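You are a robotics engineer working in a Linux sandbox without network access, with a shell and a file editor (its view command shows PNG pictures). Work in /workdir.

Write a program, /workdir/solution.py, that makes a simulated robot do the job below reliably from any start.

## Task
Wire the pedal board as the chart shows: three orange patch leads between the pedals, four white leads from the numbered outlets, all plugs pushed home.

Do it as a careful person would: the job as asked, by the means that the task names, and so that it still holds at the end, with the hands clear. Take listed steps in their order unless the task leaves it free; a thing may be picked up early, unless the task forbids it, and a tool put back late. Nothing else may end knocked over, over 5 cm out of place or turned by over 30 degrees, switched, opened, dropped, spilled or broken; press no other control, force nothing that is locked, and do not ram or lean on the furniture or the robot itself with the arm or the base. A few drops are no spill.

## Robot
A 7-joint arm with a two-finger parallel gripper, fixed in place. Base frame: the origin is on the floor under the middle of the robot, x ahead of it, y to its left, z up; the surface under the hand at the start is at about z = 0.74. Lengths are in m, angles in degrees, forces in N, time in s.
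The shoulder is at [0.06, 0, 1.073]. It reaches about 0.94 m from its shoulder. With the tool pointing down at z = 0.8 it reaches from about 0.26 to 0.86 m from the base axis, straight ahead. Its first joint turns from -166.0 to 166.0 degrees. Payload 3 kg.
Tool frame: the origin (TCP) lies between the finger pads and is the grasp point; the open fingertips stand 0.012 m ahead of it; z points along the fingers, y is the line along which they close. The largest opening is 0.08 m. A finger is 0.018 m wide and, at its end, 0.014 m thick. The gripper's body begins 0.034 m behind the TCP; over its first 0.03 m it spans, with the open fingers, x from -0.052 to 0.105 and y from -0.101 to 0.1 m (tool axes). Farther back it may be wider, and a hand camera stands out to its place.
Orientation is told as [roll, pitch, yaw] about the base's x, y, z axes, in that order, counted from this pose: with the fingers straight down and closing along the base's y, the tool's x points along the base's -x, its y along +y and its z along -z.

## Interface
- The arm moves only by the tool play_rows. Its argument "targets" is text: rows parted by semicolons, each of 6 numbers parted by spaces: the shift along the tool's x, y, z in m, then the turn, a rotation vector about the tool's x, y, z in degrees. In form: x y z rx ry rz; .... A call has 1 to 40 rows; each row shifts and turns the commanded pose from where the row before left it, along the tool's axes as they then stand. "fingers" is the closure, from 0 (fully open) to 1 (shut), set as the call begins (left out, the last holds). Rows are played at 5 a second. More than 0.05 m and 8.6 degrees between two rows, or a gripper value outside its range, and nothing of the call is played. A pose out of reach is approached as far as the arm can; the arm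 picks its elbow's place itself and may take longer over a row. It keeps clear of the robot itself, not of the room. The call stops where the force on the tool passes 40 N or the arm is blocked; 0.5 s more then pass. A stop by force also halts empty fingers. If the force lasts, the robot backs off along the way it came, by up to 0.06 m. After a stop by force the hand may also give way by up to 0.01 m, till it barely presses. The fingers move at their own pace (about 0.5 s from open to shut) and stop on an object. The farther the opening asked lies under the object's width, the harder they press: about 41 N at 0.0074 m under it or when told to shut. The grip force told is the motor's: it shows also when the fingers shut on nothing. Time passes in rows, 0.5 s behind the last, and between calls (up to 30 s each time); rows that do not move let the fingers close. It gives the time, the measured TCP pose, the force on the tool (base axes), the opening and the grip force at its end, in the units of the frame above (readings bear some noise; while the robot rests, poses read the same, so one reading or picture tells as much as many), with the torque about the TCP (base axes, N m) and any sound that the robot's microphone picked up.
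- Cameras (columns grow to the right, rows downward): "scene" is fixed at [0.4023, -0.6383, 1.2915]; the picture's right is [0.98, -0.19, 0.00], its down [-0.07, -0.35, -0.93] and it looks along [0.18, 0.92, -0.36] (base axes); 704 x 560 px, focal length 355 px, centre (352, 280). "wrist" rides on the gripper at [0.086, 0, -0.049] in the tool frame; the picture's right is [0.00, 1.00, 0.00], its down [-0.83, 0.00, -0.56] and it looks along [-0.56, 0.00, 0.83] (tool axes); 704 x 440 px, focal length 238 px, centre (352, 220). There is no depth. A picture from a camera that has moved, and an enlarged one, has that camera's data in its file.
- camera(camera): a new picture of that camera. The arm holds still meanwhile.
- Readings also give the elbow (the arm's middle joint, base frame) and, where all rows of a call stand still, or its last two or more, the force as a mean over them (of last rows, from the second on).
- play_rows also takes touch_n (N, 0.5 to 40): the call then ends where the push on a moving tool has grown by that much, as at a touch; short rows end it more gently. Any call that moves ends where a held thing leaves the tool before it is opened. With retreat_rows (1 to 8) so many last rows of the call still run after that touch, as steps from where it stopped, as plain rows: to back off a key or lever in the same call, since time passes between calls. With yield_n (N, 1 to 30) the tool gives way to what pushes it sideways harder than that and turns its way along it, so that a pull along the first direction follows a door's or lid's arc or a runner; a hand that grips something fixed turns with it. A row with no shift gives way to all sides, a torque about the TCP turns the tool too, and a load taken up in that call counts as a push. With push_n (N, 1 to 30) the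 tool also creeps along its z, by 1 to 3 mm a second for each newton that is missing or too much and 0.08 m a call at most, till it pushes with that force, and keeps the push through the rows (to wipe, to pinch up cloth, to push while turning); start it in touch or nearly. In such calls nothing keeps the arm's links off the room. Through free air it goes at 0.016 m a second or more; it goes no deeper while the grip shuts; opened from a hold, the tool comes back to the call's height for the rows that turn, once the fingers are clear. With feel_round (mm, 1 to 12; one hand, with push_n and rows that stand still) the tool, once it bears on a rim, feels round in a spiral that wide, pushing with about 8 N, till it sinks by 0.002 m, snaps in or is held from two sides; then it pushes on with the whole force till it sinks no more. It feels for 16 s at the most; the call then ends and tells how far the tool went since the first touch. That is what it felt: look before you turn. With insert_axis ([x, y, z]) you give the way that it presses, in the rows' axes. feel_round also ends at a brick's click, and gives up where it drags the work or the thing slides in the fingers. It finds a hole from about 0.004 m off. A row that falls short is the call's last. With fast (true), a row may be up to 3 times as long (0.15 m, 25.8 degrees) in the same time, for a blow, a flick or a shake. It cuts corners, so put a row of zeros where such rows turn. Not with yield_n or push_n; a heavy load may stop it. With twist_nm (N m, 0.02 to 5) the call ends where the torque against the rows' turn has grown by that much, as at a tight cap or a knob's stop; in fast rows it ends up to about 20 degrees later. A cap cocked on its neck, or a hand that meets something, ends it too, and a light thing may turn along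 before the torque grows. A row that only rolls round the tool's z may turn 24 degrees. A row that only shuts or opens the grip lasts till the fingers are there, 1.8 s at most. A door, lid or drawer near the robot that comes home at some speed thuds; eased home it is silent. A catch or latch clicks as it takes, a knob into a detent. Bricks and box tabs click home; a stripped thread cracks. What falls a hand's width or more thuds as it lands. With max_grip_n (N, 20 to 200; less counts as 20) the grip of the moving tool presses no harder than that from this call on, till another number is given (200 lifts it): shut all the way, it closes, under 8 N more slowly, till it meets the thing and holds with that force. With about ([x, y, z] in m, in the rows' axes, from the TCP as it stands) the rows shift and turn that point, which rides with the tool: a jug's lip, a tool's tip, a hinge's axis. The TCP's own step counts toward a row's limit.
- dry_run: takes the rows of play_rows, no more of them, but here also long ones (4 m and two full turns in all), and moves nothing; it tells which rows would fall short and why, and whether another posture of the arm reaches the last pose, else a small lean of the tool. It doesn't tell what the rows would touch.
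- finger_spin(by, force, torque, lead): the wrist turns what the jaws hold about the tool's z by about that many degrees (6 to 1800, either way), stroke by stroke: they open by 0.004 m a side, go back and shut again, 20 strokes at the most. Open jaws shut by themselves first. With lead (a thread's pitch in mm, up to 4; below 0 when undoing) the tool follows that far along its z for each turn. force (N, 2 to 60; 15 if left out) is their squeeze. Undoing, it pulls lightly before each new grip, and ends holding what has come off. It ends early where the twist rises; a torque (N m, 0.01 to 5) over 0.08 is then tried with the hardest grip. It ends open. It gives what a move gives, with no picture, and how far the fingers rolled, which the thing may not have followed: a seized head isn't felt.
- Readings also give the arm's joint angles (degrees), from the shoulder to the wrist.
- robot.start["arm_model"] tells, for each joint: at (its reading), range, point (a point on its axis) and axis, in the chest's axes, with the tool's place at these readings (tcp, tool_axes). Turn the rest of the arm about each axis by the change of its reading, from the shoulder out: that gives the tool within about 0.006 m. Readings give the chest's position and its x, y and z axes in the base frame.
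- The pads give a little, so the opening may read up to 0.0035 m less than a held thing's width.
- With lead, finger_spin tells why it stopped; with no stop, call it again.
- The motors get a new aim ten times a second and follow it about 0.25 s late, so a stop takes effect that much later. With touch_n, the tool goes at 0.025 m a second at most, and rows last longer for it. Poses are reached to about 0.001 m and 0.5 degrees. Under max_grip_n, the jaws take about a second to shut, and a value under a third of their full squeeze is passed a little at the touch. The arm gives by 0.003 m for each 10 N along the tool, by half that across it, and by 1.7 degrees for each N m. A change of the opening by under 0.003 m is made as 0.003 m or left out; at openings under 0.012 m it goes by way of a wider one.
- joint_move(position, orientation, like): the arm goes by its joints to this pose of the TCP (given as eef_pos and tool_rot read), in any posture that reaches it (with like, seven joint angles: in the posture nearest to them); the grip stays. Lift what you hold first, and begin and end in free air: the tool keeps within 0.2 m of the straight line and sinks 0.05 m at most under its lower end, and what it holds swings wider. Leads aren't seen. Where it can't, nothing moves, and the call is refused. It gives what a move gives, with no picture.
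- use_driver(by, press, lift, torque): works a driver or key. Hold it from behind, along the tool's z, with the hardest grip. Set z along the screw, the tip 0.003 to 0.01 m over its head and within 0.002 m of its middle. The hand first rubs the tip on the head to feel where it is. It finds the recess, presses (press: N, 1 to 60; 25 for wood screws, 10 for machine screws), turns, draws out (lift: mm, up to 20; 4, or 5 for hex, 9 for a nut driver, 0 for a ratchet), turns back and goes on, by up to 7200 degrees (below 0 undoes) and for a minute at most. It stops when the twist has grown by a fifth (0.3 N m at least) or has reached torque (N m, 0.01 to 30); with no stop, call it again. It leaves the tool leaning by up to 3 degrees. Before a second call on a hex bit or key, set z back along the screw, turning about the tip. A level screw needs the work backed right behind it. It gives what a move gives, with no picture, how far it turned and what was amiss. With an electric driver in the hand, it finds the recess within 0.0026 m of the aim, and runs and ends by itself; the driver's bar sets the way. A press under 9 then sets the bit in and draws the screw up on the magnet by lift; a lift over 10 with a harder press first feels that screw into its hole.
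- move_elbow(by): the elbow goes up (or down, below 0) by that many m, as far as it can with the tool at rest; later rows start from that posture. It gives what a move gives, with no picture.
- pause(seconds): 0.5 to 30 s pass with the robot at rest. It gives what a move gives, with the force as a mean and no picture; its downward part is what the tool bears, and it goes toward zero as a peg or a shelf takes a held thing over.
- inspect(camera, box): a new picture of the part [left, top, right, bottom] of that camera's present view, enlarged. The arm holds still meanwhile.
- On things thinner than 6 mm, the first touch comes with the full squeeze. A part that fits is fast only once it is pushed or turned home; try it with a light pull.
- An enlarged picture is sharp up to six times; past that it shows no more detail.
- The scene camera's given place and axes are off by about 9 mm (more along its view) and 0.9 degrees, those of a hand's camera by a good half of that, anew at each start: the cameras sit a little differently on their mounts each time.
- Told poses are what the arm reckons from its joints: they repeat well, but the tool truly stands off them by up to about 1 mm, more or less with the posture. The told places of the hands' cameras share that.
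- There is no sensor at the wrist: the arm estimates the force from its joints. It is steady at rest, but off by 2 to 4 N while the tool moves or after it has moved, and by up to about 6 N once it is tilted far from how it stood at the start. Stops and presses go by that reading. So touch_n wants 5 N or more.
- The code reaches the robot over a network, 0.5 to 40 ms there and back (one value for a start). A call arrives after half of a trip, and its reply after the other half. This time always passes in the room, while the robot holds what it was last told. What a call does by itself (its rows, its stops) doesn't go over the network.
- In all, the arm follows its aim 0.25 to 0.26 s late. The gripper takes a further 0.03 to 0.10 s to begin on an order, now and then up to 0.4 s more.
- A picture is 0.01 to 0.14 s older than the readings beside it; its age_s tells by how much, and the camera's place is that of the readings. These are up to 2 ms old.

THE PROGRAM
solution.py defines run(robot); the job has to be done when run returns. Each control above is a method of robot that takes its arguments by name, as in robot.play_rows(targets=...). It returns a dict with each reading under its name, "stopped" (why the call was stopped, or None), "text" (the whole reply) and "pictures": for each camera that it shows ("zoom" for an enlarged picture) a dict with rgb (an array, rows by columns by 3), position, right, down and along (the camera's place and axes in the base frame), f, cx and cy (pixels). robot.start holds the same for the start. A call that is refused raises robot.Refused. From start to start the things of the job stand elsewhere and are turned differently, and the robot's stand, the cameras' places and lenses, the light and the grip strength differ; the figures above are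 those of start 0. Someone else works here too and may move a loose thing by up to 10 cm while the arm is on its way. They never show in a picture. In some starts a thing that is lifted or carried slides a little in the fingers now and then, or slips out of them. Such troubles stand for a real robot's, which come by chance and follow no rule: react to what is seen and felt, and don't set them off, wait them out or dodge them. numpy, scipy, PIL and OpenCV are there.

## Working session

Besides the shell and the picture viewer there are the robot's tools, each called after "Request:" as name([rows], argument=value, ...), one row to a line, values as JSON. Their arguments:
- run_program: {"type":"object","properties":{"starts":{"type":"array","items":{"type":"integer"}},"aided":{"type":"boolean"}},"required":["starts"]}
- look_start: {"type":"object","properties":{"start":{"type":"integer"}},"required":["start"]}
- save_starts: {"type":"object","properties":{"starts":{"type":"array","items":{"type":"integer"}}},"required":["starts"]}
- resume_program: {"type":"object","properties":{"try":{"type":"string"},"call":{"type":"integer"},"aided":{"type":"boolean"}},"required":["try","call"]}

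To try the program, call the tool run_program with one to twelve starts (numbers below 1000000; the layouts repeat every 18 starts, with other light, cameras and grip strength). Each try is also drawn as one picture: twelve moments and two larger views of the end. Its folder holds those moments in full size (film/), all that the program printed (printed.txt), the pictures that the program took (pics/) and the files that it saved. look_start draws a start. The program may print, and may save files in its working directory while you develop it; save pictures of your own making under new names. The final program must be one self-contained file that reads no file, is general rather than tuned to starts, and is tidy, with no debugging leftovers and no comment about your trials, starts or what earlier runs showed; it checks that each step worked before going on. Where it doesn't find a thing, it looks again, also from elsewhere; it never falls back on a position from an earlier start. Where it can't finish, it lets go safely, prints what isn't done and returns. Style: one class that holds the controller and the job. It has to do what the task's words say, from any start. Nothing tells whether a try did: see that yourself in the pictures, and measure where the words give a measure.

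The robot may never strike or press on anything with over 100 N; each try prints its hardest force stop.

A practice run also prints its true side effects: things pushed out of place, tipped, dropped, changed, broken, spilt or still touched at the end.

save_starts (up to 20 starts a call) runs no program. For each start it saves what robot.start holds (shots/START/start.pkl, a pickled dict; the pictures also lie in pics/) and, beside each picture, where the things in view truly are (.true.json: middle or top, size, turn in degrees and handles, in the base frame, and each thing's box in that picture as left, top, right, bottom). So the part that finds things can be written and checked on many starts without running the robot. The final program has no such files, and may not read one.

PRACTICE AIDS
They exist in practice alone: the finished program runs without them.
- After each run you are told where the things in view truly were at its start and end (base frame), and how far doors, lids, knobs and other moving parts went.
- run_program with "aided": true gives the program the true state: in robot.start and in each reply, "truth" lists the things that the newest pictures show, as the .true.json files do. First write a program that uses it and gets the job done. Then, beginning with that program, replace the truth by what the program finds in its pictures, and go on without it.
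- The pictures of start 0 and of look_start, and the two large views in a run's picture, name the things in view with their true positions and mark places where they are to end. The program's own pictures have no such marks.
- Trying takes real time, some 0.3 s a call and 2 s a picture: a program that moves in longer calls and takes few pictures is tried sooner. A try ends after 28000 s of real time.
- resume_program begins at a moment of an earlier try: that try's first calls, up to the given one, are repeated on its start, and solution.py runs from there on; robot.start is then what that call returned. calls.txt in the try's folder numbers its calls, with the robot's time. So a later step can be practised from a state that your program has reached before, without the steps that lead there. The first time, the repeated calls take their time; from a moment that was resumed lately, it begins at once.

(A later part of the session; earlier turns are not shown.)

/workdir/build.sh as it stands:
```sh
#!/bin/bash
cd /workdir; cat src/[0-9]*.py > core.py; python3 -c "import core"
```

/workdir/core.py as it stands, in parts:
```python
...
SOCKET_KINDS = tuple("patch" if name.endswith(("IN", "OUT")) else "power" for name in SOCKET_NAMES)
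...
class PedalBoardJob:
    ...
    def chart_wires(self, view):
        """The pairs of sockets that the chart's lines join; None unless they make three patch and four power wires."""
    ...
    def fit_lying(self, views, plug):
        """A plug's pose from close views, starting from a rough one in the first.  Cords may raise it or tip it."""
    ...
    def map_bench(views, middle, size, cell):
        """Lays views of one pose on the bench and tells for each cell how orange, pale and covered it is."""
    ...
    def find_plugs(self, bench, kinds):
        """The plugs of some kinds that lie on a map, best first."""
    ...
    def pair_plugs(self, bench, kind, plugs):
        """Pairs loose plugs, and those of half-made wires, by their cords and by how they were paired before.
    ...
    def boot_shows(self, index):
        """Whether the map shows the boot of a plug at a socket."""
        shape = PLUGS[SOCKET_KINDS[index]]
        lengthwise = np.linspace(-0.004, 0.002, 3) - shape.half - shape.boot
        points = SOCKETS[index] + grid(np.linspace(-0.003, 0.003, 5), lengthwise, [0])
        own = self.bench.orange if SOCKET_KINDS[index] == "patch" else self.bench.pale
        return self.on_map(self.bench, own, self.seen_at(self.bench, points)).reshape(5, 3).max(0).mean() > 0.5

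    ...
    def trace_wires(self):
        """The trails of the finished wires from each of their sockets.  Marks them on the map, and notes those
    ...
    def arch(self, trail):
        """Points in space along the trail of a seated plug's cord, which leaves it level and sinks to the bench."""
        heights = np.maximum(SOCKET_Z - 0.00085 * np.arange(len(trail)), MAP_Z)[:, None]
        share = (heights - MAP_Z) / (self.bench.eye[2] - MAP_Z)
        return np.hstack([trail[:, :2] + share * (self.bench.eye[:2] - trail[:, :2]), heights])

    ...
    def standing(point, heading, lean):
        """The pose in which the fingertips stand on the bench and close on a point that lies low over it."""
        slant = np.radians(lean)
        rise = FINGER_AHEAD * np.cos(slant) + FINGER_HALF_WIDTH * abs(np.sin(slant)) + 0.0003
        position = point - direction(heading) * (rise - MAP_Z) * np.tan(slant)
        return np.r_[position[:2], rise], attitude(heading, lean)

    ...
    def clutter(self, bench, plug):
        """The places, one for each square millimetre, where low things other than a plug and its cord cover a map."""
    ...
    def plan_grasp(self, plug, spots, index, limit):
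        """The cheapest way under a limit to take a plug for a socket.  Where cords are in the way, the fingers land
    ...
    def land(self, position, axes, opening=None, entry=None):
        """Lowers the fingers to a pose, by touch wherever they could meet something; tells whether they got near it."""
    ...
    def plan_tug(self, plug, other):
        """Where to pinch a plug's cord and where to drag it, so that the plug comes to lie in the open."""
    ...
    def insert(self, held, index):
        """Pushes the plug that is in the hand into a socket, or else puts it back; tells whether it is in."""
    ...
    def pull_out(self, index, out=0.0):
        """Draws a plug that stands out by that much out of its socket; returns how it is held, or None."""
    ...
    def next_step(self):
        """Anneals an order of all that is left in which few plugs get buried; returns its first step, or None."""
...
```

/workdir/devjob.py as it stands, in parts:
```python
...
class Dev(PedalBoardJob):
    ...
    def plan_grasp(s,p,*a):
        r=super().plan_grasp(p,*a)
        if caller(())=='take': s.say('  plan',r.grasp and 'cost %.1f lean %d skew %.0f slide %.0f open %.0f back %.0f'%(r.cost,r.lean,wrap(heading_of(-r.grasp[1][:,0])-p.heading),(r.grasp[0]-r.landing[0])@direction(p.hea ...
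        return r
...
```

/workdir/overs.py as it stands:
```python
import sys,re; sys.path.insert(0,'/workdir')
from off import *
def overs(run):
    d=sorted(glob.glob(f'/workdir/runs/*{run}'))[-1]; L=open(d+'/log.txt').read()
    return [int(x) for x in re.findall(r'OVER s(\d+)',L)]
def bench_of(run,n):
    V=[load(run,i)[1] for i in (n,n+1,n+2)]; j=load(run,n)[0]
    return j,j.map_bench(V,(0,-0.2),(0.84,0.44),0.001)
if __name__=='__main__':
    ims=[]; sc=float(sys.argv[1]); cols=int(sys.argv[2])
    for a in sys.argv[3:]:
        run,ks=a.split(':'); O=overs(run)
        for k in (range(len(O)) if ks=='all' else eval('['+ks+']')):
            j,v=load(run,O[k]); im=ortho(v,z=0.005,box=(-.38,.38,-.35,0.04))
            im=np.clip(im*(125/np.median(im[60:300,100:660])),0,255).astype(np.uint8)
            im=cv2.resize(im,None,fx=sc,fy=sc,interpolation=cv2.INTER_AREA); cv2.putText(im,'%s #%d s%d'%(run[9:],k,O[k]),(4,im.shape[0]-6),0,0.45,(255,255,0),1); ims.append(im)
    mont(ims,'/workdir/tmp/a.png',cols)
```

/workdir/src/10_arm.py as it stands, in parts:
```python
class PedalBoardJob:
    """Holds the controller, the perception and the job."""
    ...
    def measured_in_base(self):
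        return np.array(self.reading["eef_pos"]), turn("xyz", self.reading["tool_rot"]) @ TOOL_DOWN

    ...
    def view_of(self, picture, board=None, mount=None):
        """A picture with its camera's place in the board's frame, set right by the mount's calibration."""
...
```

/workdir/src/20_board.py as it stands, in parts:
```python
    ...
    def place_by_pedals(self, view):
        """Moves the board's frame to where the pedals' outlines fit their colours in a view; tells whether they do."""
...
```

```bash
cd /workdir && sed -i 's/(r.grasp\[0\]-r.landing\[0\])/(r.grasp[0]-r.landing)/; s/(r.entry-r.landing\[0\])/(r.entry-r.landing)/' devjob.py && echo >> src/00_head.py && ./build.sh && cut -c1-260 devjob.py | head -50; cat tmp/plan2.py | head -30; cat tmp/verify.py; ls runs/022_start118 | head -20
```

```text
import sys,time,pickle,json,os,inspect; sys.path.insert(0,'/workdir')
from core import *
import core
np.set_printoptions(precision=2,suppress=True,linewidth=200)
SKIP=('time','eef_pos','tool_rot','contact_force','moment','finger_gap','grip_force','joint angles','elbow','chest position','chest axes','mean force',"joints allow a turn about the tool's z of",'stops so far')
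def fp(p): return '%s(%.0f,%.0f,%.1f|%.0f%s m%.2f)'%(p.kind[:2],*(p.at*1e3),p.heading,',%.0f'%p.pitch if p.pitch else '',p.match) if getattr(p,'socket',None) is None else 'S%d'%p.socket
def fh(h): return 'held(%.1f,%.1f,%.1f lean %.1f m%.2f)'%(*(h.at*1e3),h.lean,getattr(h,'match',0))
def caller(skip):
    f=sys._getframe(2)
    while f.f_code.co_name in skip: f=f.f_back
    return f.f_code.co_name
class Spy:
    def __init__(s,robot): s.r=robot; s.start=robot.start; s.truth=None; s.Refused=robot.Refused
    def __getattr__(s,n):
        def call(**k):
            r=getattr(s.r,n)(**k)
            if n in('camera','inspect'): s.truth=r.get('truth')
            return r
        return call
class Dev(PedalBoardJob):
    KEEP=('home','traced','arches','filled','names','leads','wires','dheld','dplug','dindex','attempts','setbacks')
    def __init__(s,robot):
        super().__init__(Spy(robot)); s.t0=time.time(); s.f=open('log.txt','w'); s.nshot=0
    def say(s,*a):
        print(*a,file=s.f,flush=True)
    def play(s,rows,goal,opening=None,**o):
        t=time.time(); ok=super().play(rows,goal,opening=opening,**o); r=s.reading
        p,R=s.pose()
        extra=[l[:60] for l in r['text'].split('\n') if l.split(':')[0] not in SKIP]
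        s.say('    [%s] t%.0f n%d'%(caller(('move','ease','<genexpr>','travel','set_opening','play','carry')),r['time'],len(rows)),'at',(p*1e3).round(1),'err',((p-goal[0])*1e3).round(1),'%.1f'%np.degrees(Rotation.from_matrix(R@goal[1].T).magnitude()),'F',s.for
        return ok
    def shoot(s,box=None):
        v=super().shoot(box); who=caller(('shoot_at','<listcomp>'))
        rec=dict(picture=v.picture,who=who,board=s.board.copy(),mount=s.mount.copy(),truth=s.robot.truth or [],reading={k:x for k,x in s.reading.items() if k not in('pictures','truth')},
                 state=pickle.dumps({k:x for k,x in s.__dict__.items() if k in s.KEEP}))
        pickle.dump(rec,open('s%03d.pkl'%s.nshot,'wb')); s.say('    shot',s.nshot,who); s.nshot+=1
        return v
    def survey_board(s):
        r=super().survey_board(); s.say('SURVEY',r,s.board*[1e3,1e3,1e3,1],s.mount[:3]*1e3,np.degrees(s.mount[3:])); return r
    def look_over(s,*a):
        r=super().look_over(*a); s.say('OVER s%d'%(s.nshot-3),' '.join('%s-%s:%.0f'%(fp(l.ends[0]),fp(l.ends[1]),l.trace) for l in s.leads),'' if r else 'FAILED'); return r
    def follow_board(s,picture):
        sh=s.name_shifts(s.view_of(picture)); b=s.board.copy(); r=super().follow_board(picture)
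        if not r: s.say('BOARD moved',None if sh is None else (sh*1e3).round(1).tolist(),(s.board-b)*[1e3,1e3,1e3,1])
        return r
    def next_step(s):
        t=time.time(); r=super().next_step()
        if r is None: s.say('STEP none'); return r
        s.dindex=r.index
        s.say('STEP',r.what,fp(r.plug),'->',r.index,'cost %.1f'%r.cost,'s%d'%s.nshot,'cpu %.1f'%(time.time()-t)); return r
import sys,re,time; sys.path.insert(0,'/workdir')
from off import *
from overs import overs
def prep(run,n):
    V=[load(run,i)[1] for i in (n,n+1,n+2)]; j=load(run,n)[0]
    if not j.filled: j.filled=set(j.home)
    j.bench=j.map_bench(V,(0,-0.21),(0.92,0.46),0.001)
    trails=j.trace_wires()
    kinds=sorted({SOCKET_KINDS[w[0]] for w in j.wires if not j.filled.issuperset(w)})
    P=j.find_plugs(j.bench,kinds); j.plugs=P
    j.leads=[l for k in kinds for l in j.pair_plugs(j.bench,k,P)]
    trails.update({e.socket:e.cord[:40] for l in j.leads for e in l.ends if e.socket is not None}); j.arches={i:j.arch(t) for i,t in trails.items()}
    return j
def picture(j,st=None):
    im=show(j.bench,[e for l in j.leads for e in l.ends if e.socket is None],txt=False)
    px=lambda p: tuple(int(round(t)) for t in (p[:2]-j.bench.corner[:2])*[1,-1]/j.bench.cell)
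    for a in j.arches.values():
        for p in a: cv2.circle(im,px(p),1,(0,0,255),-1)
    if st is not None and st.what=='take' and st.plug.match>0:
        g=j.plan_grasp(st.plug,j.clutter(j.bench,st.plug),st.index,12)
        if g.grasp:
            for pos,op,c in ((g.landing[0],g.opening,(255,255,0)),)+(((g.entry,0.002,(255,0,0)),) if g.entry is not None else ()):
                R=g.grasp[1]; f=unit(-R[:,0]*[1,1,0]); s=np.cross(f,UP)
                cv2.polylines(im,[np.array([px(pos+a*0.009*f+b*(op/2+0.014)*s) for a,b in ((1,1),(1,-1),(-1,-1),(-1,1))])],True,c,1)
    if st is not None and st.what=='tug':
        for p in st.plug.cord[:36]: cv2.circle(im,px(p),1,(0,255,0),-1)
        g=j.plan_tug(st.plug,st.other)
        if g:
            for (pos,R),c in ((g.pinch,(255,255,0)),(g.release,(0,255,255)))+((((g.entry,g.pinch[1]),(255,0,0)),) if g.entry is not None else ()):
                f=unit(-R[:,0]*[1,1,0]); s=np.cross(f,UP); op=0.002 if c==(255,0,0) else PINCH
import sys,re,time; sys.path.insert(0,'/workdir'); sys.path.insert(0,'/workdir/tmp')
from off import *
from overs import overs
def matchings(L):
    if not L: yield (); return
    for k in range(1,len(L)):
        for m in matchings(L[1:k]+L[k+1:]): yield ((L[0],L[k]),)+m
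for pat in sys.argv[1:]:
  for d in sorted(glob.glob('runs/'+pat)):
    run=d[5:]; O=overs(run)
    if not O: continue
    n=O[-1]; V=[load(run,i)[1] for i in (n,n+1,n+2)]; j=load(run,n)[0]
    if not j.filled: j.filled=set(j.home)
    b=j.map_bench(V,(0,-0.21),(0.92,0.46),0.001); out=[]
    for kind in PLUGS:
        W=[w for w in j.wires if SOCKET_KINDS[w[0]]==kind and j.filled.issuperset(w)]; I=sorted(np.ravel(W).tolist())
        if len(W)<2: continue
        S=np.array([j.cord_end(b,j.seated(i)) for i in I]); T=[j.trace_cord(b,kind,s,S,1.05*CORD_LENGTH) for s in S]
        C=np.array([[t.cost for t in r[:-1]] for r in T]); C=np.minimum(C,C.T); c=lambda m: sum(C[I.index(x),I.index(y)] for x,y in m)
        true=tuple(sorted(W)); alt=min((c(m),m) for m in matchings(I) if m!=true)
        out.append('%s %s margin %.0f'%(kind,[round(c([w])) for w in true],alt[0]-c(true)))
    print(run,len(j.filled),' | '.join(out),flush=True)
calls.txt
film
film.png
log.txt
pics
printed.txt
s000.pkl
s001.pkl
s002.pkl
s003.pkl
s004.pkl
s005.pkl
s006.pkl
s007.pkl
s008.pkl
s009.pkl
s010.pkl
s011.pkl
s012.pkl
s013.pkl
```

```bash
cd /workdir && cat > tmp/equiv.py <<'E'
import sys,glob,pickle; sys.path.insert(0,'/workdir'); sys.path.insert(0,'/workdir/tmp')
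import numpy as np, core, core_v9
from types import SimpleNamespace as Record
from overs import overs
start=pickle.load(open('shots/0/start.pkl','rb'))
def load(M,run,i):
    rec=pickle.load(open(f'runs/{run}/s{i:03d}.pkl','rb'))
    j=M.PedalBoardJob(Record(start=start)); j.board=rec['board']; j.mount=rec['mount']; j.reading=rec['reading']; j.aim=j.measured_in_base()
    j.__dict__.update(pickle.loads(rec['state'])); return j,j.view_of(rec['picture']),rec['who']
def flat(x):
    if x is None: return [-7.0]
    if isinstance(x,Record): return [v for k,y in sorted(vars(x).items()) for v in flat(y[0] if k=='landing' and isinstance(y,tuple) else y)]
    if isinstance(x,str): return [float(len(x))]
    if isinstance(x,(list,tuple)): return [v for y in x for v in flat(y)]
    return np.ravel(x).astype(float).tolist()
def work(M,run,n):
    j=load(M,run,n)[0]; V=[load(M,run,i)[1] for i in (n,n+1,n+2)]
    j.bench=j.map_bench(V,(0,-0.21),(0.92,0.46),0.001); out=[[j.boot_shows(i) for i in sorted(j.filled)]]
    trails=j.trace_wires(); kinds=sorted({M.SOCKET_KINDS[w[0]] for w in j.wires if not j.filled.issuperset(w)})
    P=j.find_plugs(j.bench,kinds); j.leads=[l for k in kinds for l in j.pair_plugs(j.bench,k,P)]
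    trails.update({e.socket:e.cord[:40] for l in j.leads for e in l.ends if e.socket is not None}); j.arches={i:j.arch(t) for i,t in trails.items()}
    st=j.next_step(); out+=[j.leads]
    if st is not None:
        out+=[st.cost,st.what,st.index,j.plan_tug(st.plug,st.other)]
        for l in j.leads:
            for e in l.ends:
                if e.socket is None: out.append(j.plan_grasp(e,j.clutter(j.bench,e),st.index,18))
        out.append(j.fit_lying(V[:2],st.plug))
        calls=[]
        def rows(**k): calls.append([float(v) for r in k['targets'].split(';') for v in r.split()]+[k.get('fingers',-1),k.get('touch_n',-1)]); return {**j.reading,'text':'','stopped':None}
        j.robot.play_rows=rows
        j.land(*j.standing(st.plug.at,20.0,6),0.02); j.land(*j.standing(st.plug.at,-20.0,6),0.02,st.plug.at+[0.01,0,0.01]); j.pull_out(15); out.append(calls)
    return flat(out)
for run in ('022_start118','022_start123','022_start132'):
    O=overs(run)
    for n in O[::3]:
        a,b=work(core,run,n),work(core_v9,run,n)
        print(run,n,len(a),len(a)==len(b) and np.allclose(a,b,atol=1e-9),flush=True)
    for i in range(12):
        res=[]
        for M in (core,core_v9):
            j,v,who=load(M,run,i)
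            if who=='read_chart': res.append(j.chart_wires(v))
            elif i==0: res.append((j.place_by_pedals(v),j.board.tolist()))
        if res: print(i,who,res[0]==res[1],res[0])
E
python3 tmp/equiv.py
```

```text
022_start118 8 4368 True
022_start118 29 3901 True
022_start118 50 3384 True
022_start118 70 3393 True
022_start118 90 2837 True
022_start118 110 2491 True
022_start118 135 1467 True
022_start118 147 1511 True
022_start118 160 1541 True
0 survey_board True (np.True_, [0.5592758404132578, 0.5309086843680745, 0.74, 316.71619724391354])
6 read_chart True [(2, 3), (5, 10), (12, 13), (1, 7), (4, 6), (8, 14), (9, 11)]
7 read_chart True [(2, 3), (5, 10), (12, 13), (1, 7), (4, 6), (8, 14), (9, 11)]
022_start123 8 4380 True
022_start123 29 3894 True
022_start123 50 2919 True
022_start123 71 2357 True
022_start123 89 2430 True
022_start123 107 1431 True
0 survey_board True (np.True_, [0.3719303097578364, 0.6168488889220255, 0.74, 314.2704220486918])
6 read_chart True [(2, 3), (5, 10), (12, 13), (1, 7), (4, 6), (8, 14), (9, 11)]
7 read_chart True [(2, 3), (5, 10), (12, 13), (1, 7), (4, 6), (8, 14), (9, 11)]
022_start132 8 4431 True
022_start132 30 3866 True
022_start132 52 3354 True
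Still running in the background as job /tmp/bash_jobs.1000/e9045aef533f (pid 10539).
```

```bash
cd /workdir && tail -n +22 /tmp/bash_jobs.1000/e9045aef533f/stdout; cat /tmp/bash_jobs.1000/e9045aef533f/stderr; cp -r src tmp/src_v10; ./build.sh && cp core.py solution.py && grep -n -i "open(\|pickle\|debug\|trial\b\|start [0-9]" solution.py; wc solution.py
```

```text
022_start132 8 4431 True
022_start132 30 3866 True
022_start132 52 3354 True
022_start132 75 2892 True
022_start132 91 2484 True
022_start132 112 1428 True
022_start132 132 14 True
0 survey_board True (np.True_, [0.4297452358388732, 0.5768353573476531, 0.74, 315.22535170724314])
6 read_chart True [(2, 3), (5, 10), (12, 13), (1, 7), (4, 6), (8, 14), (9, 11)]
7 read_chart True [(2, 3), (5, 10), (12, 13), (1, 7), (4, 6), (8, 14), (9, 11)]
1695:            trial = vary(*plan)
1696:            trial_cost = total(*trial)
1698:                cost, plan = trial_cost, trial
 1776 11549 99591 solution.py
```

```bash
cd /workdir && sed -i 's/trial_cost/variant_cost/g; s/\btrial\b/variant/g' src/70_job.py && ./build.sh && cp core.py solution.py && grep -n "variant" solution.py && python3 -c "import solution" && md5sum solution.py
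```

```text
1695:            variant = vary(*plan)
1696:            variant_cost = total(*variant)
1697:            if variant_cost < cost + heat * random.exponential():
1698:                cost, plan = variant_cost, variant
dc6d901487d483aecdfde6153540a26f  solution.py
```

Request:
run_program(starts=[128,129,130,131,133,134,135,136,137,138,139,140])

```text
start 128: the program ran to its end; ended at 603 s after 393 calls; force stops 0; side effects: none; picture: runs/023_start128/film.png
truly, at the start (base frame, m): power lead middle [0.061, 0.696, 0.742]; power plug middle [0.124, 0.791, 0.745], turned 136.0 degrees; power plug middle [0.154, 0.762, 0.745], turned 136.0 degrees; patch lead middle [0.12, 0.558, 0.743]; patch plug middle [0.153, 0.677, 0.746], turned 155.0 degrees; patch plug middle [0.191, 0.658, 0.746], turned 155.0 degrees; power lead middle [0.194, 0.554, 0.742]; power plug middle [0.248, 0.655, 0.745], turned 141.0 degrees; power plug middle [0.28, 0.628, 0.745], turned 141.0 degrees; patch lead middle [0.211, 0.478, 0.743]; patch plug middle [0.28, 0.58, 0.746], turned 136.0 degrees; patch plug middle [0.311, 0.551, 0.746], turned 136.0 degrees; power lead middle [0.309, 0.432, 0.742]; power plug middle [0.381, 0.521, 0.745], turned 130.0 degrees; power plug middle [0.408, 0.489, 0.745], turned 130.0 degrees; patch lead middle [0.337, 0.36, 0.743]
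truly, at the end (base frame, m): power lead middle [0.247, 0.603, 0.766]; power plug middle [0.288, 0.714, 0.784], turned 138.0 degrees; power plug middle [0.348, 0.659, 0.784], turned 138.0 degrees; patch lead middle [0.172, 0.667, 0.764]; patch plug middle [0.237, 0.769, 0.784], turned 138.0 degrees; patch plug middle [0.269, 0.741, 0.784], turned 139.0 degrees; power lead middle [0.265, 0.68, 0.783]; power plug middle [0.208, 0.785, 0.784], turned 139.0 degrees; power plug middle [0.374, 0.637, 0.784], turned 138.0 degrees; patch lead middle [0.319, 0.551, 0.765]; patch plug middle [0.318, 0.697, 0.784], turned 139.0 degrees; patch plug middle [0.465, 0.565, 0.784], turned 138.0 degrees; power lead middle [0.419, 0.469, 0.769]; power plug middle [0.399, 0.614, 0.784], turned 140.0 degrees; power plug middle [0.566, 0.466, 0.784], turned 137.0 degrees; patch lead middle [0.448, 0.421, 0.765]
All plugs are home.
FUZZ OUT to DRIVE IN: wired
DRIVE OUT to CHORUS IN: wired
CHORUS OUT to ECHO IN: wired
FUZZ 9V to outlet 2: wired
DRIVE 9V to outlet 1: wired
outlet 3 to ECHO 9V: wired
outlet 4 to CHORUS 9V: wired

start 129: the program ran to its end; ended at 567 s after 391 calls; force stops 0; side effects: none; picture: runs/023_start129/film.png
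truly, at the start (base frame, m): power lead middle [0.085, 0.568, 0.742]; power plug middle [0.131, 0.673, 0.745], turned 146.0 degrees; power plug middle [0.165, 0.649, 0.745], turned 146.0 degrees; patch lead middle [0.173, 0.522, 0.743]; patch plug middle [0.251, 0.618, 0.746], turned 131.0 degrees; patch plug middle [0.279, 0.586, 0.746], turned 131.0 degrees; power lead middle [0.227, 0.457, 0.742]; power plug middle [0.29, 0.553, 0.745], turned 136.0 degrees; power plug middle [0.32, 0.523, 0.745], turned 136.0 degrees; patch lead middle [0.294, 0.348, 0.745]; patch plug middle [0.324, 0.466, 0.746], turned 157.0 degrees; patch plug middle [0.357, 0.455, 0.747], turned 155.0 degrees; power lead middle [0.34, 0.355, 0.742]; power plug middle [0.424, 0.435, 0.745], turned 124.0 degrees; power plug middle [0.443, 0.398, 0.745], turned 125.0 degrees; patch lead middle [0.37, 0.223, 0.743]
truly, at the end (base frame, m): power lead middle [0.285, 0.5, 0.766]; power plug middle [0.332, 0.608, 0.784], turned 134.0 degrees; power plug middle [0.389, 0.551, 0.784], turned 134.0 degrees; patch lead middle [0.218, 0.565, 0.764]; patch plug middle [0.285, 0.667, 0.784], turned 134.0 degrees; patch plug middle [0.315, 0.637, 0.784], turned 134.0 degrees; power lead middle [0.268, 0.539, 0.769]; power plug middle [0.258, 0.686, 0.784], turned 135.0 degrees; power plug middle [0.413, 0.527, 0.784], turned 133.0 degrees; patch lead middle [0.353, 0.444, 0.765]; patch plug middle [0.361, 0.59, 0.784], turned 134.0 degrees; patch plug middle [0.499, 0.448, 0.784], turned 134.0 degrees; power lead middle [0.409, 0.374, 0.762]; power plug middle [0.46, 0.477, 0.784], turned 134.0 degrees; power plug middle [0.517, 0.419, 0.784], turned 134.0 degrees; patch lead middle [0.473, 0.304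, 0.764]
All plugs are home.
FUZZ OUT to DRIVE IN: wired
DRIVE OUT to CHORUS IN: wired
CHORUS OUT to ECHO IN: wired
FUZZ 9V to outlet 2: wired
DRIVE 9V to outlet 1: wired
outlet 3 to ECHO 9V: wired
outlet 4 to CHORUS 9V: wired

start 130: the program ran to its end; ended at 1533 s after 793 calls; force stops 0; side effects: none; picture: runs/023_start130/film.png
truly, at the start (base frame, m): power lead middle [0.087, 0.551, 0.742]; power plug middle [0.136, 0.654, 0.745], turned 144.0 degrees; power plug middle [0.17, 0.629, 0.745], turned 144.0 degrees; patch lead middle [0.128, 0.453, 0.743]; patch plug middle [0.189, 0.56, 0.746], turned 141.0 degrees; patch plug middle [0.221, 0.534, 0.746], turned 141.0 degrees; power lead middle [0.163, 0.376, 0.742]; power plug middle [0.221, 0.475, 0.745], turned 139.0 degrees; power plug middle [0.252, 0.447, 0.745], turned 139.0 degrees; patch lead middle [0.262, 0.361, 0.744]; patch plug middle [0.324, 0.468, 0.746], turned 141.0 degrees; patch plug middle [0.356, 0.441, 0.746], turned 142.0 degrees; power lead middle [0.229, 0.292, 0.743]; power plug middle [0.32, 0.358, 0.746], turned 115.0 degrees; power plug middle [0.339, 0.324, 0.745], turned 117.0 degrees; patch lead middle [0.355, 0.249, 0.743]
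truly, at the end (base frame, m): power lead middle [0.213, 0.548, 0.77]; power plug middle [0.209, 0.687, 0.784], turned 133.0 degrees; power plug middle [0.361, 0.524, 0.784], turned 132.0 degrees; patch lead middle [0.163, 0.573, 0.765]; patch plug middle [0.237, 0.668, 0.784], turned 133.0 degrees; patch plug middle [0.266, 0.638, 0.784], turned 133.0 degrees; power lead middle [0.229, 0.507, 0.762]; power plug middle [0.283, 0.609, 0.784], turned 133.0 degrees; power plug middle [0.338, 0.549, 0.784], turned 133.0 degrees; patch lead middle [0.298, 0.445, 0.764]; patch plug middle [0.31, 0.588, 0.784], turned 133.0 degrees; patch plug middle [0.445, 0.444, 0.784], turned 132.0 degrees; power lead middle [0.386, 0.366, 0.762]; power plug middle [0.384, 0.499, 0.784], turned 133.0 degrees; power plug middle [0.536, 0.336, 0.784], turned 133.0 degrees; patch lead middle [0.417, 0.299, 0.764]
All plugs are home.
FUZZ OUT to DRIVE IN: wired
DRIVE OUT to CHORUS IN: wired
CHORUS OUT to ECHO IN: wired
FUZZ 9V to outlet 2: wired
DRIVE 9V to outlet 1: wired
outlet 3 to ECHO 9V: wired
outlet 4 to CHORUS 9V: wired

start 131: the program ran to its end; ended at 884 s after 516 calls; force stops 1, the hardest at 40 N; side effects: none; picture: runs/023_start131/film.png
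truly, at the start (base frame, m): power lead middle [0.106, 0.61, 0.742]; power plug middle [0.192, 0.685, 0.745], turned 120.0 degrees; power plug middle [0.214, 0.649, 0.745], turned 120.0 degrees; patch lead middle [0.201, 0.569, 0.743]; patch plug middle [0.28, 0.664, 0.746], turned 130.0 degrees; patch plug middle [0.307, 0.632, 0.746], turned 130.0 degrees; power lead middle [0.298, 0.534, 0.742]; power plug middle [0.36, 0.63, 0.745], turned 136.0 degrees; power plug middle [0.39, 0.601, 0.745], turned 136.0 degrees; patch lead middle [0.313, 0.447, 0.743]; patch plug middle [0.386, 0.547, 0.746], turned 134.0 degrees; patch plug middle [0.415, 0.517, 0.746], turned 134.0 degrees; power lead middle [0.538, 0.33, 0.744]; power plug middle [0.545, 0.441, 0.745], turned 161.0 degrees; power plug middle [0.589, 0.435, 0.745], turned 164.0 degrees; patch lead middle [0.345, 0.328, 0.743]
truly, at the end (base frame, m): power lead middle [0.333, 0.602, 0.772]; power plug middle [0.322, 0.75, 0.784], turned 136.0 degrees; power plug middle [0.479, 0.593, 0.784], turned 134.0 degrees; patch lead middle [0.282, 0.632, 0.764]; patch plug middle [0.351, 0.733, 0.784], turned 135.0 degrees; patch plug middle [0.38, 0.702, 0.784], turned 135.0 degrees; power lead middle [0.349, 0.571, 0.763]; power plug middle [0.399, 0.675, 0.784], turned 135.0 degrees; power plug middle [0.456, 0.617, 0.784], turned 135.0 degrees; patch lead middle [0.546, 0.37, 0.764]; patch plug middle [0.614, 0.47, 0.784], turned 135.0 degrees; patch plug middle [0.644, 0.441, 0.784], turned 135.0 degrees; power lead middle [0.478, 0.442, 0.76]; power plug middle [0.529, 0.545, 0.784], turned 135.0 degrees; power plug middle [0.585, 0.487, 0.784], turned 135.0 degrees; patch lead middle [0.428, 0.509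, 0.766]
All plugs are home.
FUZZ OUT to DRIVE IN: wired
DRIVE OUT to CHORUS IN: wired
CHORUS OUT to ECHO IN: wired
FUZZ 9V to outlet 2: wired
DRIVE 9V to outlet 1: wired
outlet 3 to ECHO 9V: wired
outlet 4 to CHORUS 9V: wired

start 133: the program ran to its end; ended at 906 s after 498 calls; force stops 0; side effects: none; picture: runs/023_start133/film.png
truly, at the start (base frame, m): power lead middle [0.602, 0.278, 0.742]; power plug middle [0.712, 0.307, 0.745], turned 94.0 degrees; power plug middle [0.715, 0.266, 0.745], turned 94.0 degrees; patch lead middle [0.511, 0.258, 0.744]; patch plug middle [0.633, 0.273, 0.746], turned 87.0 degrees; patch plug middle [0.632, 0.231, 0.746], turned 87.0 degrees; power lead middle [0.627, 0.194, 0.742]; power plug middle [0.741, 0.203, 0.745], turned 84.0 degrees; power plug middle [0.737, 0.161, 0.745], turned 84.0 degrees; patch lead middle [0.542, 0.077, 0.744]; patch plug middle [0.663, 0.101, 0.746], turned 92.0 degrees; patch plug middle [0.664, 0.059, 0.746], turned 91.0 degrees; power lead middle [0.605, 0.038, 0.742]; power plug middle [0.716, 0.013, 0.745], turned 66.0 degrees; power plug middle [0.699, -0.026, 0.745], turned 66.0 degrees; patch lead middle [0.599, -0.11, 0.743]
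truly, at the end (base frame, m): power lead middle [0.677, 0.17, 0.765]; power plug middle [0.769, 0.281, 0.784], turned 92.0 degrees; power plug middle [0.774, 0.058, 0.784], turned 91.0 degrees; patch lead middle [0.665, 0.239, 0.765]; patch plug middle [0.778, 0.206, 0.784], turned 91.0 degrees; patch plug middle [0.777, 0.248, 0.784], turned 91.0 degrees; power lead middle [0.664, 0.121, 0.763]; power plug middle [0.77, 0.173, 0.784], turned 92.0 degrees; power plug middle [0.773, 0.092, 0.784], turned 91.0 degrees; patch lead middle [0.674, 0.039, 0.764]; patch plug middle [0.78, 0.14, 0.784], turned 92.0 degrees; patch plug middle [0.784, -0.058, 0.784], turned 91.0 degrees; power lead middle [0.673, -0.077, 0.762]; power plug middle [0.775, -0.01, 0.784], turned 92.0 degrees; power plug middle [0.777, -0.091, 0.784], turned 92.0 degrees; patch lead middle [0.665, -0.147, 0.764]
All plugs are home.
FUZZ OUT to DRIVE IN: wired
DRIVE OUT to CHORUS IN: wired
CHORUS OUT to ECHO IN: wired
FUZZ 9V to outlet 2: wired
DRIVE 9V to outlet 1: wired
outlet 3 to ECHO 9V: wired
outlet 4 to CHORUS 9V: wired

start 134: the program ran to its end; ended at 807 s after 498 calls; force stops 0; side effects: none; picture: runs/023_start134/film.png
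truly, at the start (base frame, m): power lead middle [0.035, 0.504, 0.742]; power plug middle [0.089, 0.605, 0.745], turned 142.0 degrees; power plug middle [0.121, 0.579, 0.745], turned 142.0 degrees; patch lead middle [0.059, 0.462, 0.745]; patch plug middle [0.155, 0.538, 0.746], turned 121.0 degrees; patch plug middle [0.174, 0.505, 0.746], turned 119.0 degrees; power lead middle [0.237, 0.415, 0.742]; power plug middle [0.275, 0.522, 0.745], turned 150.0 degrees; power plug middle [0.311, 0.502, 0.745], turned 150.0 degrees; patch lead middle [0.203, 0.333, 0.744]; patch plug middle [0.288, 0.423, 0.746], turned 130.0 degrees; patch plug middle [0.312, 0.391, 0.746], turned 127.0 degrees; power lead middle [0.3, 0.345, 0.742]; power plug middle [0.385, 0.425, 0.745], turned 115.0 degrees; power plug middle [0.403, 0.387, 0.745], turned 115.0 degrees; patch lead middle [0.382, 0.228, 0.743]
truly, at the end (base frame, m): power lead middle [0.226, 0.499, 0.762]; power plug middle [0.278, 0.605, 0.784], turned 132.0 degrees; power plug middle [0.331, 0.544, 0.784], turned 132.0 degrees; patch lead middle [0.156, 0.571, 0.764]; patch plug middle [0.233, 0.665, 0.784], turned 132.0 degrees; patch plug middle [0.26, 0.633, 0.784], turned 132.0 degrees; power lead middle [0.211, 0.537, 0.765]; power plug middle [0.204, 0.684, 0.784], turned 133.0 degrees; power plug middle [0.354, 0.519, 0.784], turned 131.0 degrees; patch lead middle [0.292, 0.437, 0.768]; patch plug middle [0.305, 0.584, 0.784], turned 133.0 degrees; patch plug middle [0.438, 0.439, 0.784], turned 132.0 degrees; power lead middle [0.386, 0.346, 0.763]; power plug middle [0.378, 0.494, 0.784], turned 133.0 degrees; power plug middle [0.527, 0.329, 0.784], turned 132.0 degrees; patch lead middle [0.406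, 0.296, 0.765]
All plugs are home.
FUZZ OUT to DRIVE IN: wired
DRIVE OUT to CHORUS IN: wired
CHORUS OUT to ECHO IN: wired
FUZZ 9V to outlet 2: wired
DRIVE 9V to outlet 1: wired
outlet 3 to ECHO 9V: wired
outlet 4 to CHORUS 9V: wired

start 135: the program ran to its end; ended at 624 s after 404 calls; force stops 0; side effects: none; picture: runs/023_start135/film.png
truly, at the start (base frame, m): power lead middle [0.217, 0.674, 0.742]; power plug middle [0.303, 0.749, 0.745], turned 120.0 degrees; power plug middle [0.324, 0.713, 0.745], turned 120.0 degrees; patch lead middle [0.165, 0.572, 0.743]; patch plug middle [0.261, 0.65, 0.746], turned 119.0 degrees; patch plug middle [0.281, 0.613, 0.746], turned 119.0 degrees; power lead middle [0.342, 0.518, 0.742]; power plug middle [0.366, 0.63, 0.745], turned 158.0 degrees; power plug middle [0.402, 0.615, 0.745], turned 155.0 degrees; patch lead middle [0.362, 0.505, 0.746]; patch plug middle [0.448, 0.594, 0.747], turned 127.0 degrees; patch plug middle [0.474, 0.559, 0.746], turned 125.0 degrees; power lead middle [0.429, 0.369, 0.743]; power plug middle [0.458, 0.482, 0.745], turned 156.0 degrees; power plug middle [0.478, 0.467, 0.746], turned 165.0 degrees; patch lead middle [0.478, 0.389, 0.745]
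truly, at the end (base frame, m): power lead middle [0.343, 0.624, 0.767]; power plug middle [0.332, 0.77, 0.784], turned 136.0 degrees; power plug middle [0.49, 0.613, 0.784], turned 135.0 degrees; patch lead middle [0.291, 0.651, 0.764]; patch plug middle [0.36, 0.752, 0.784], turned 135.0 degrees; patch plug middle [0.389, 0.722, 0.784], turned 135.0 degrees; power lead middle [0.357, 0.594, 0.76]; power plug middle [0.408, 0.694, 0.784], turned 135.0 degrees; power plug middle [0.466, 0.637, 0.784], turned 135.0 degrees; patch lead middle [0.43, 0.53, 0.764]; patch plug middle [0.437, 0.676, 0.784], turned 136.0 degrees; patch plug middle [0.577, 0.536, 0.784], turned 135.0 degrees; power lead middle [0.509, 0.445, 0.764]; power plug middle [0.537, 0.564, 0.784], turned 135.0 degrees; power plug middle [0.595, 0.507, 0.784], turned 136.0 degrees; patch lead middle [0.552, 0.391, 0.769]
All plugs are home.
FUZZ OUT to DRIVE IN: wired
DRIVE OUT to CHORUS IN: wired
CHORUS OUT to ECHO IN: wired
FUZZ 9V to outlet 2: wired
DRIVE 9V to outlet 1: wired
outlet 3 to ECHO 9V: wired
outlet 4 to CHORUS 9V: wired

start 136: the program ran to its end; ended at 857 s after 507 calls; force stops 0; side effects: none; picture: runs/023_start136/film.png
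truly, at the start (base frame, m): power lead middle [0.26, 0.603, 0.742]; power plug middle [0.333, 0.691, 0.745], turned 129.0 degrees; power plug middle [0.36, 0.659, 0.745], turned 129.0 degrees; patch lead middle [0.271, 0.48, 0.743]; patch plug middle [0.338, 0.584, 0.746], turned 138.0 degrees; patch plug middle [0.369, 0.556, 0.746], turned 138.0 degrees; power lead middle [0.39, 0.425, 0.742]; power plug middle [0.434, 0.53, 0.745], turned 146.0 degrees; power plug middle [0.469, 0.507, 0.745], turned 146.0 degrees; patch lead middle [0.404, 0.342, 0.744]; patch plug middle [0.464, 0.449, 0.746], turned 141.0 degrees; patch plug middle [0.497, 0.424, 0.746], turned 139.0 degrees; power lead middle [0.469, 0.397, 0.742]; power plug middle [0.517, 0.501, 0.745], turned 144.0 degrees; power plug middle [0.551, 0.476, 0.745], turned 144.0 degrees; patch lead middle [0.553, 0.278, 0.743]
truly, at the end (base frame, m): power lead middle [0.398, 0.539, 0.767]; power plug middle [0.383, 0.685, 0.784], turned 136.0 degrees; power plug middle [0.544, 0.531, 0.784], turned 136.0 degrees; patch lead middle [0.349, 0.563, 0.762]; patch plug middle [0.411, 0.667, 0.784], turned 136.0 degrees; patch plug middle [0.442, 0.639, 0.784], turned 136.0 degrees; power lead middle [0.415, 0.503, 0.761]; power plug middle [0.461, 0.61, 0.784], turned 136.0 degrees; power plug middle [0.519, 0.554, 0.784], turned 136.0 degrees; patch lead middle [0.486, 0.447, 0.765]; patch plug middle [0.49, 0.593, 0.784], turned 137.0 degrees; patch plug middle [0.632, 0.456, 0.784], turned 136.0 degrees; power lead middle [0.584, 0.361, 0.767]; power plug middle [0.569, 0.507, 0.784], turned 137.0 degrees; power plug middle [0.73, 0.354, 0.784], turned 136.0 degrees; patch lead middle [0.614, 0.309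, 0.764]
All plugs are home.
FUZZ OUT to DRIVE IN: wired
DRIVE OUT to CHORUS IN: wired
CHORUS OUT to ECHO IN: wired
FUZZ 9V to outlet 2: wired
DRIVE 9V to outlet 1: wired
outlet 3 to ECHO 9V: wired
outlet 4 to CHORUS 9V: wired

start 137: the program ran to its end; ended at 812 s after 522 calls; force stops 0; side effects: none; picture: runs/023_start137/film.png
truly, at the start (base frame, m): power lead middle [0.204, 0.504, 0.742]; power plug middle [0.266, 0.6, 0.745], turned 136.0 degrees; power plug middle [0.296, 0.571, 0.745], turned 136.0 degrees; patch lead middle [0.221, 0.409, 0.743]; patch plug middle [0.285, 0.515, 0.746], turned 139.0 degrees; patch plug middle [0.317, 0.488, 0.746], turned 139.0 degrees; power lead middle [0.314, 0.458, 0.743]; power plug middle [0.373, 0.554, 0.745], turned 137.0 degrees; power plug middle [0.404, 0.526, 0.745], turned 137.0 degrees; patch lead middle [0.338, 0.361, 0.743]; patch plug middle [0.432, 0.442, 0.746], turned 121.0 degrees; patch plug middle [0.453, 0.406, 0.746], turned 121.0 degrees; power lead middle [0.427, 0.306, 0.742]; power plug middle [0.515, 0.379, 0.745], turned 119.0 degrees; power plug middle [0.535, 0.342, 0.745], turned 119.0 degrees; patch lead middle [0.518, 0.213, 0.744]
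truly, at the end (base frame, m): power lead middle [0.363, 0.472, 0.772]; power plug middle [0.35, 0.62, 0.784], turned 136.0 degrees; power plug middle [0.51, 0.465, 0.784], turned 135.0 degrees; patch lead middle [0.311, 0.501, 0.764]; patch plug middle [0.378, 0.601, 0.784], turned 136.0 degrees; patch plug middle [0.409, 0.573, 0.784], turned 136.0 degrees; power lead middle [0.383, 0.437, 0.763]; power plug middle [0.428, 0.545, 0.784], turned 136.0 degrees; power plug middle [0.486, 0.488, 0.784], turned 136.0 degrees; patch lead middle [0.45, 0.384, 0.763]; patch plug middle [0.457, 0.527, 0.784], turned 136.0 degrees; patch plug middle [0.598, 0.389, 0.784], turned 136.0 degrees; power lead middle [0.541, 0.306, 0.765]; power plug middle [0.534, 0.441, 0.784], turned 136.0 degrees; power plug middle [0.694, 0.286, 0.784], turned 135.0 degrees; patch lead middle [0.566, 0.258, 0.762]
All plugs are home.
FUZZ OUT to DRIVE IN: wired
DRIVE OUT to CHORUS IN: wired
CHORUS OUT to ECHO IN: wired
FUZZ 9V to outlet 2: wired
DRIVE 9V to outlet 1: wired
outlet 3 to ECHO 9V: wired
outlet 4 to CHORUS 9V: plugged in, but the cord could not be followed

start 138: the program ran to its end; ended at 619 s after 404 calls; force stops 0; side effects: none; picture: runs/023_start138/film.png
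truly, at the start (base frame, m): power lead middle [0.172, 0.682, 0.742]; patch lead middle [0.188, 0.508, 0.743]; patch plug middle [0.248, 0.616, 0.746], turned 141.0 degrees; patch plug middle [0.281, 0.589, 0.746], turned 141.0 degrees; power lead middle [0.32, 0.471, 0.742]; power plug middle [0.335, 0.584, 0.745], turned 162.0 degrees; power plug middle [0.374, 0.571, 0.745], turned 161.0 degrees; patch lead middle [0.367, 0.462, 0.745]; patch plug middle [0.441, 0.563, 0.746], turned 138.0 degrees; patch plug middle [0.465, 0.531, 0.746], turned 136.0 degrees; power lead middle [0.411, 0.402, 0.742]; power plug middle [0.475, 0.497, 0.745], turned 135.0 degrees; power plug middle [0.505, 0.467, 0.745], turned 135.0 degrees; patch lead middle [0.486, 0.322, 0.743]; patch plug middle [0.535, 0.435, 0.746], turned 147.0 degrees; patch plug middle [0.57, 0.412, 0.746], turned 147.0 degrees
truly, at the end (base frame, m): power lead middle [0.339, 0.632, 0.767]; power plug middle [0.329, 0.778, 0.784], turned 136.0 degrees; power plug middle [0.486, 0.621, 0.784], turned 134.0 degrees; patch lead middle [0.287, 0.661, 0.765]; patch plug middle [0.357, 0.761, 0.784], turned 135.0 degrees; patch plug middle [0.386, 0.73, 0.784], turned 135.0 degrees; power lead middle [0.357, 0.596, 0.761]; power plug middle [0.405, 0.702, 0.784], turned 135.0 degrees; power plug middle [0.461, 0.644, 0.784], turned 134.0 degrees; patch lead middle [0.427, 0.537, 0.766]; patch plug middle [0.434, 0.684, 0.784], turned 135.0 degrees; patch plug middle [0.572, 0.543, 0.784], turned 134.0 degrees; power lead middle [0.505, 0.458, 0.768]; power plug middle [0.534, 0.572, 0.784], turned 135.0 degrees; power plug middle [0.59, 0.514, 0.784], turned 135.0 degrees; patch lead middle [0.548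, 0.397, 0.765]
All plugs are home.
FUZZ OUT to DRIVE IN: wired
DRIVE OUT to CHORUS IN: wired
CHORUS OUT to ECHO IN: wired
FUZZ 9V to outlet 2: wired
DRIVE 9V to outlet 1: wired
outlet 3 to ECHO 9V: wired
outlet 4 to CHORUS 9V: wired

start 139: the program ran to its end; ended at 684 s after 428 calls; force stops 0; side effects: none; picture: runs/023_start139/film.png
truly, at the start (base frame, m): power lead middle [0.076, 0.593, 0.742]; power plug middle [0.117, 0.7, 0.745], turned 148.0 degrees; power plug middle [0.153, 0.678, 0.745], turned 148.0 degrees; patch lead middle [0.109, 0.484, 0.745]; patch plug middle [0.155, 0.6, 0.746], turned 150.0 degrees; patch plug middle [0.189, 0.575, 0.746], turned 147.0 degrees; power lead middle [0.166, 0.482, 0.742]; power plug middle [0.237, 0.571, 0.745], turned 132.0 degrees; power plug middle [0.265, 0.541, 0.745], turned 130.0 degrees; patch lead middle [0.247, 0.421, 0.743]; patch plug middle [0.304, 0.53, 0.746], turned 143.0 degrees; patch plug middle [0.337, 0.504, 0.746], turned 143.0 degrees; power lead middle [0.283, 0.36, 0.742]; power plug middle [0.342, 0.458, 0.745], turned 138.0 degrees; power plug middle [0.373, 0.43, 0.745], turned 138.0 degrees; patch lead middle [0.375, 0.281, 0.743]
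truly, at the end (base frame, m): power lead middle [0.225, 0.564, 0.772]; power plug middle [0.22, 0.712, 0.784], turned 132.0 degrees; power plug middle [0.371, 0.548, 0.784], turned 132.0 degrees; patch lead middle [0.176, 0.596, 0.764]; patch plug middle [0.248, 0.693, 0.784], turned 132.0 degrees; patch plug middle [0.277, 0.662, 0.784], turned 133.0 degrees; power lead middle [0.239, 0.532, 0.763]; power plug middle [0.294, 0.633, 0.784], turned 133.0 degrees; power plug middle [0.348, 0.574, 0.784], turned 132.0 degrees; patch lead middle [0.309, 0.466, 0.766]; patch plug middle [0.321, 0.613, 0.784], turned 133.0 degrees; patch plug middle [0.455, 0.468, 0.784], turned 132.0 degrees; power lead middle [0.399, 0.375, 0.767]; power plug middle [0.395, 0.523, 0.784], turned 133.0 degrees; power plug middle [0.544, 0.358, 0.784], turned 132.0 degrees; patch lead middle [0.421, 0.329, 0.763]
All plugs are home.
FUZZ OUT to DRIVE IN: wired
DRIVE OUT to CHORUS IN: wired
CHORUS OUT to ECHO IN: wired
FUZZ 9V to outlet 2: wired
DRIVE 9V to outlet 1: wired
outlet 3 to ECHO 9V: wired
outlet 4 to CHORUS 9V: wired

start 140: the program ran to its end; ended at 745 s after 453 calls; force stops 0; side effects: none; picture: runs/023_start140/film.png
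truly, at the start (base frame, m): power lead middle [0.076, 0.646, 0.742]; power plug middle [0.128, 0.753, 0.745], turned 150.0 degrees; power plug middle [0.153, 0.722, 0.745], turned 145.0 degrees; patch lead middle [0.145, 0.618, 0.743]; patch plug middle [0.212, 0.72, 0.746], turned 139.0 degrees; patch plug middle [0.242, 0.695, 0.746], turned 137.0 degrees; power lead middle [0.222, 0.598, 0.742]; power plug middle [0.296, 0.685, 0.745], turned 129.0 degrees; power plug middle [0.322, 0.653, 0.745], turned 129.0 degrees; patch lead middle [0.264, 0.529, 0.743]; patch plug middle [0.349, 0.618, 0.746], turned 127.0 degrees; patch plug middle [0.375, 0.584, 0.746], turned 127.0 degrees; power lead middle [0.29, 0.45, 0.742]; power plug middle [0.372, 0.53, 0.745], turned 123.0 degrees; power plug middle [0.395, 0.495, 0.745], turned 123.0 degrees; patch lead middle [0.361, 0.38, 0.743]
truly, at the end (base frame, m): power lead middle [0.24, 0.679, 0.772]; power plug middle [0.232, 0.827, 0.784], turned 134.0 degrees; power plug middle [0.386, 0.666, 0.784], turned 133.0 degrees; patch lead middle [0.187, 0.711, 0.764]; patch plug middle [0.26, 0.809, 0.784], turned 134.0 degrees; patch plug middle [0.288, 0.777, 0.784], turned 134.0 degrees; power lead middle [0.258, 0.643, 0.761]; power plug middle [0.307, 0.749, 0.784], turned 134.0 degrees; power plug middle [0.362, 0.69, 0.784], turned 134.0 degrees; patch lead middle [0.326, 0.583, 0.764]; patch plug middle [0.335, 0.73, 0.784], turned 134.0 degrees; patch plug middle [0.471, 0.587, 0.784], turned 133.0 degrees; power lead middle [0.393, 0.503, 0.763]; power plug middle [0.433, 0.616, 0.784], turned 134.0 degrees; power plug middle [0.489, 0.559, 0.784], turned 134.0 degrees; patch lead middle [0.447, 0.441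, 0.765]
All plugs are home.
FUZZ OUT to DRIVE IN: wired
DRIVE OUT to CHORUS IN: wired
CHORUS OUT to ECHO IN: wired
FUZZ 9V to outlet 2: wired
DRIVE 9V to outlet 1: wired
outlet 3 to ECHO 9V: wired
outlet 4 to CHORUS 9V: wired
```

```bash
cd /workdir && ls runs/023_start137 runs/023_start137/film && ls runs/023_start137/pics | tail -24 && tail -30 runs/023_start137/calls.txt | cut -c1-150; cat runs/023_start137/printed.txt | cut -c1-200 | head -20
```

```text
runs/023_start137:
calls.txt
film
film.png
pics
printed.txt
solution.py

runs/023_start137/film:
00_0s.png
01_24s.png
02_59s.png
03_102s.png
04_141s.png
05_200s.png
06_251s.png
07_315s.png
08_393s.png
09_526s.png
10_662s.png
11_812s.png
530_zoom.json
530_zoom.png
532_zoom.json
532_zoom.png
534_zoom.json
534_zoom.png
540_zoom.json
540_zoom.png
542_zoom.json
542_zoom.png
553_wrist.json
553_wrist.png
554_zoom.json
554_zoom.png
555_zoom.json
555_zoom.png
557_zoom.json
557_zoom.png
559_zoom.json
559_zoom.png
561_zoom.json
561_zoom.png
563_zoom.json
563_zoom.png
493 769.0 s play_rows
494 770.5 s play_rows
495 772.4 s play_rows
496 772.4 s inspect
497 773.9 s play_rows
498 774.0 s inspect
499 776.0 s play_rows
500 777.0 s play_rows
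501 777.7 s play_rows
502 779.9 s play_rows
503 780.6 s play_rows
504 781.9 s play_rows
505 783.1 s play_rows
506 784.0 s play_rows
507 786.5 s play_rows
508 786.6 s camera
509 786.7 s inspect
510 786.7 s inspect
511 798.3 s play_rows
512 798.3 s inspect
513 800.5 s play_rows
514 800.5 s inspect
515 803.8 s play_rows
516 803.8 s inspect
517 806.2 s play_rows
518 806.3 s inspect
519 807.9 s play_rows
520 808.8 s play_rows
521 809.7 s play_rows
522 811.8 s play_rows
All plugs are home.
FUZZ OUT to DRIVE IN: wired
DRIVE OUT to CHORUS IN: wired
CHORUS OUT to ECHO IN: wired
FUZZ 9V to outlet 2: wired
DRIVE 9V to outlet 1: wired
outlet 3 to ECHO 9V: wired
outlet 4 to CHORUS 9V: plugged in, but the cord could not be followed
```

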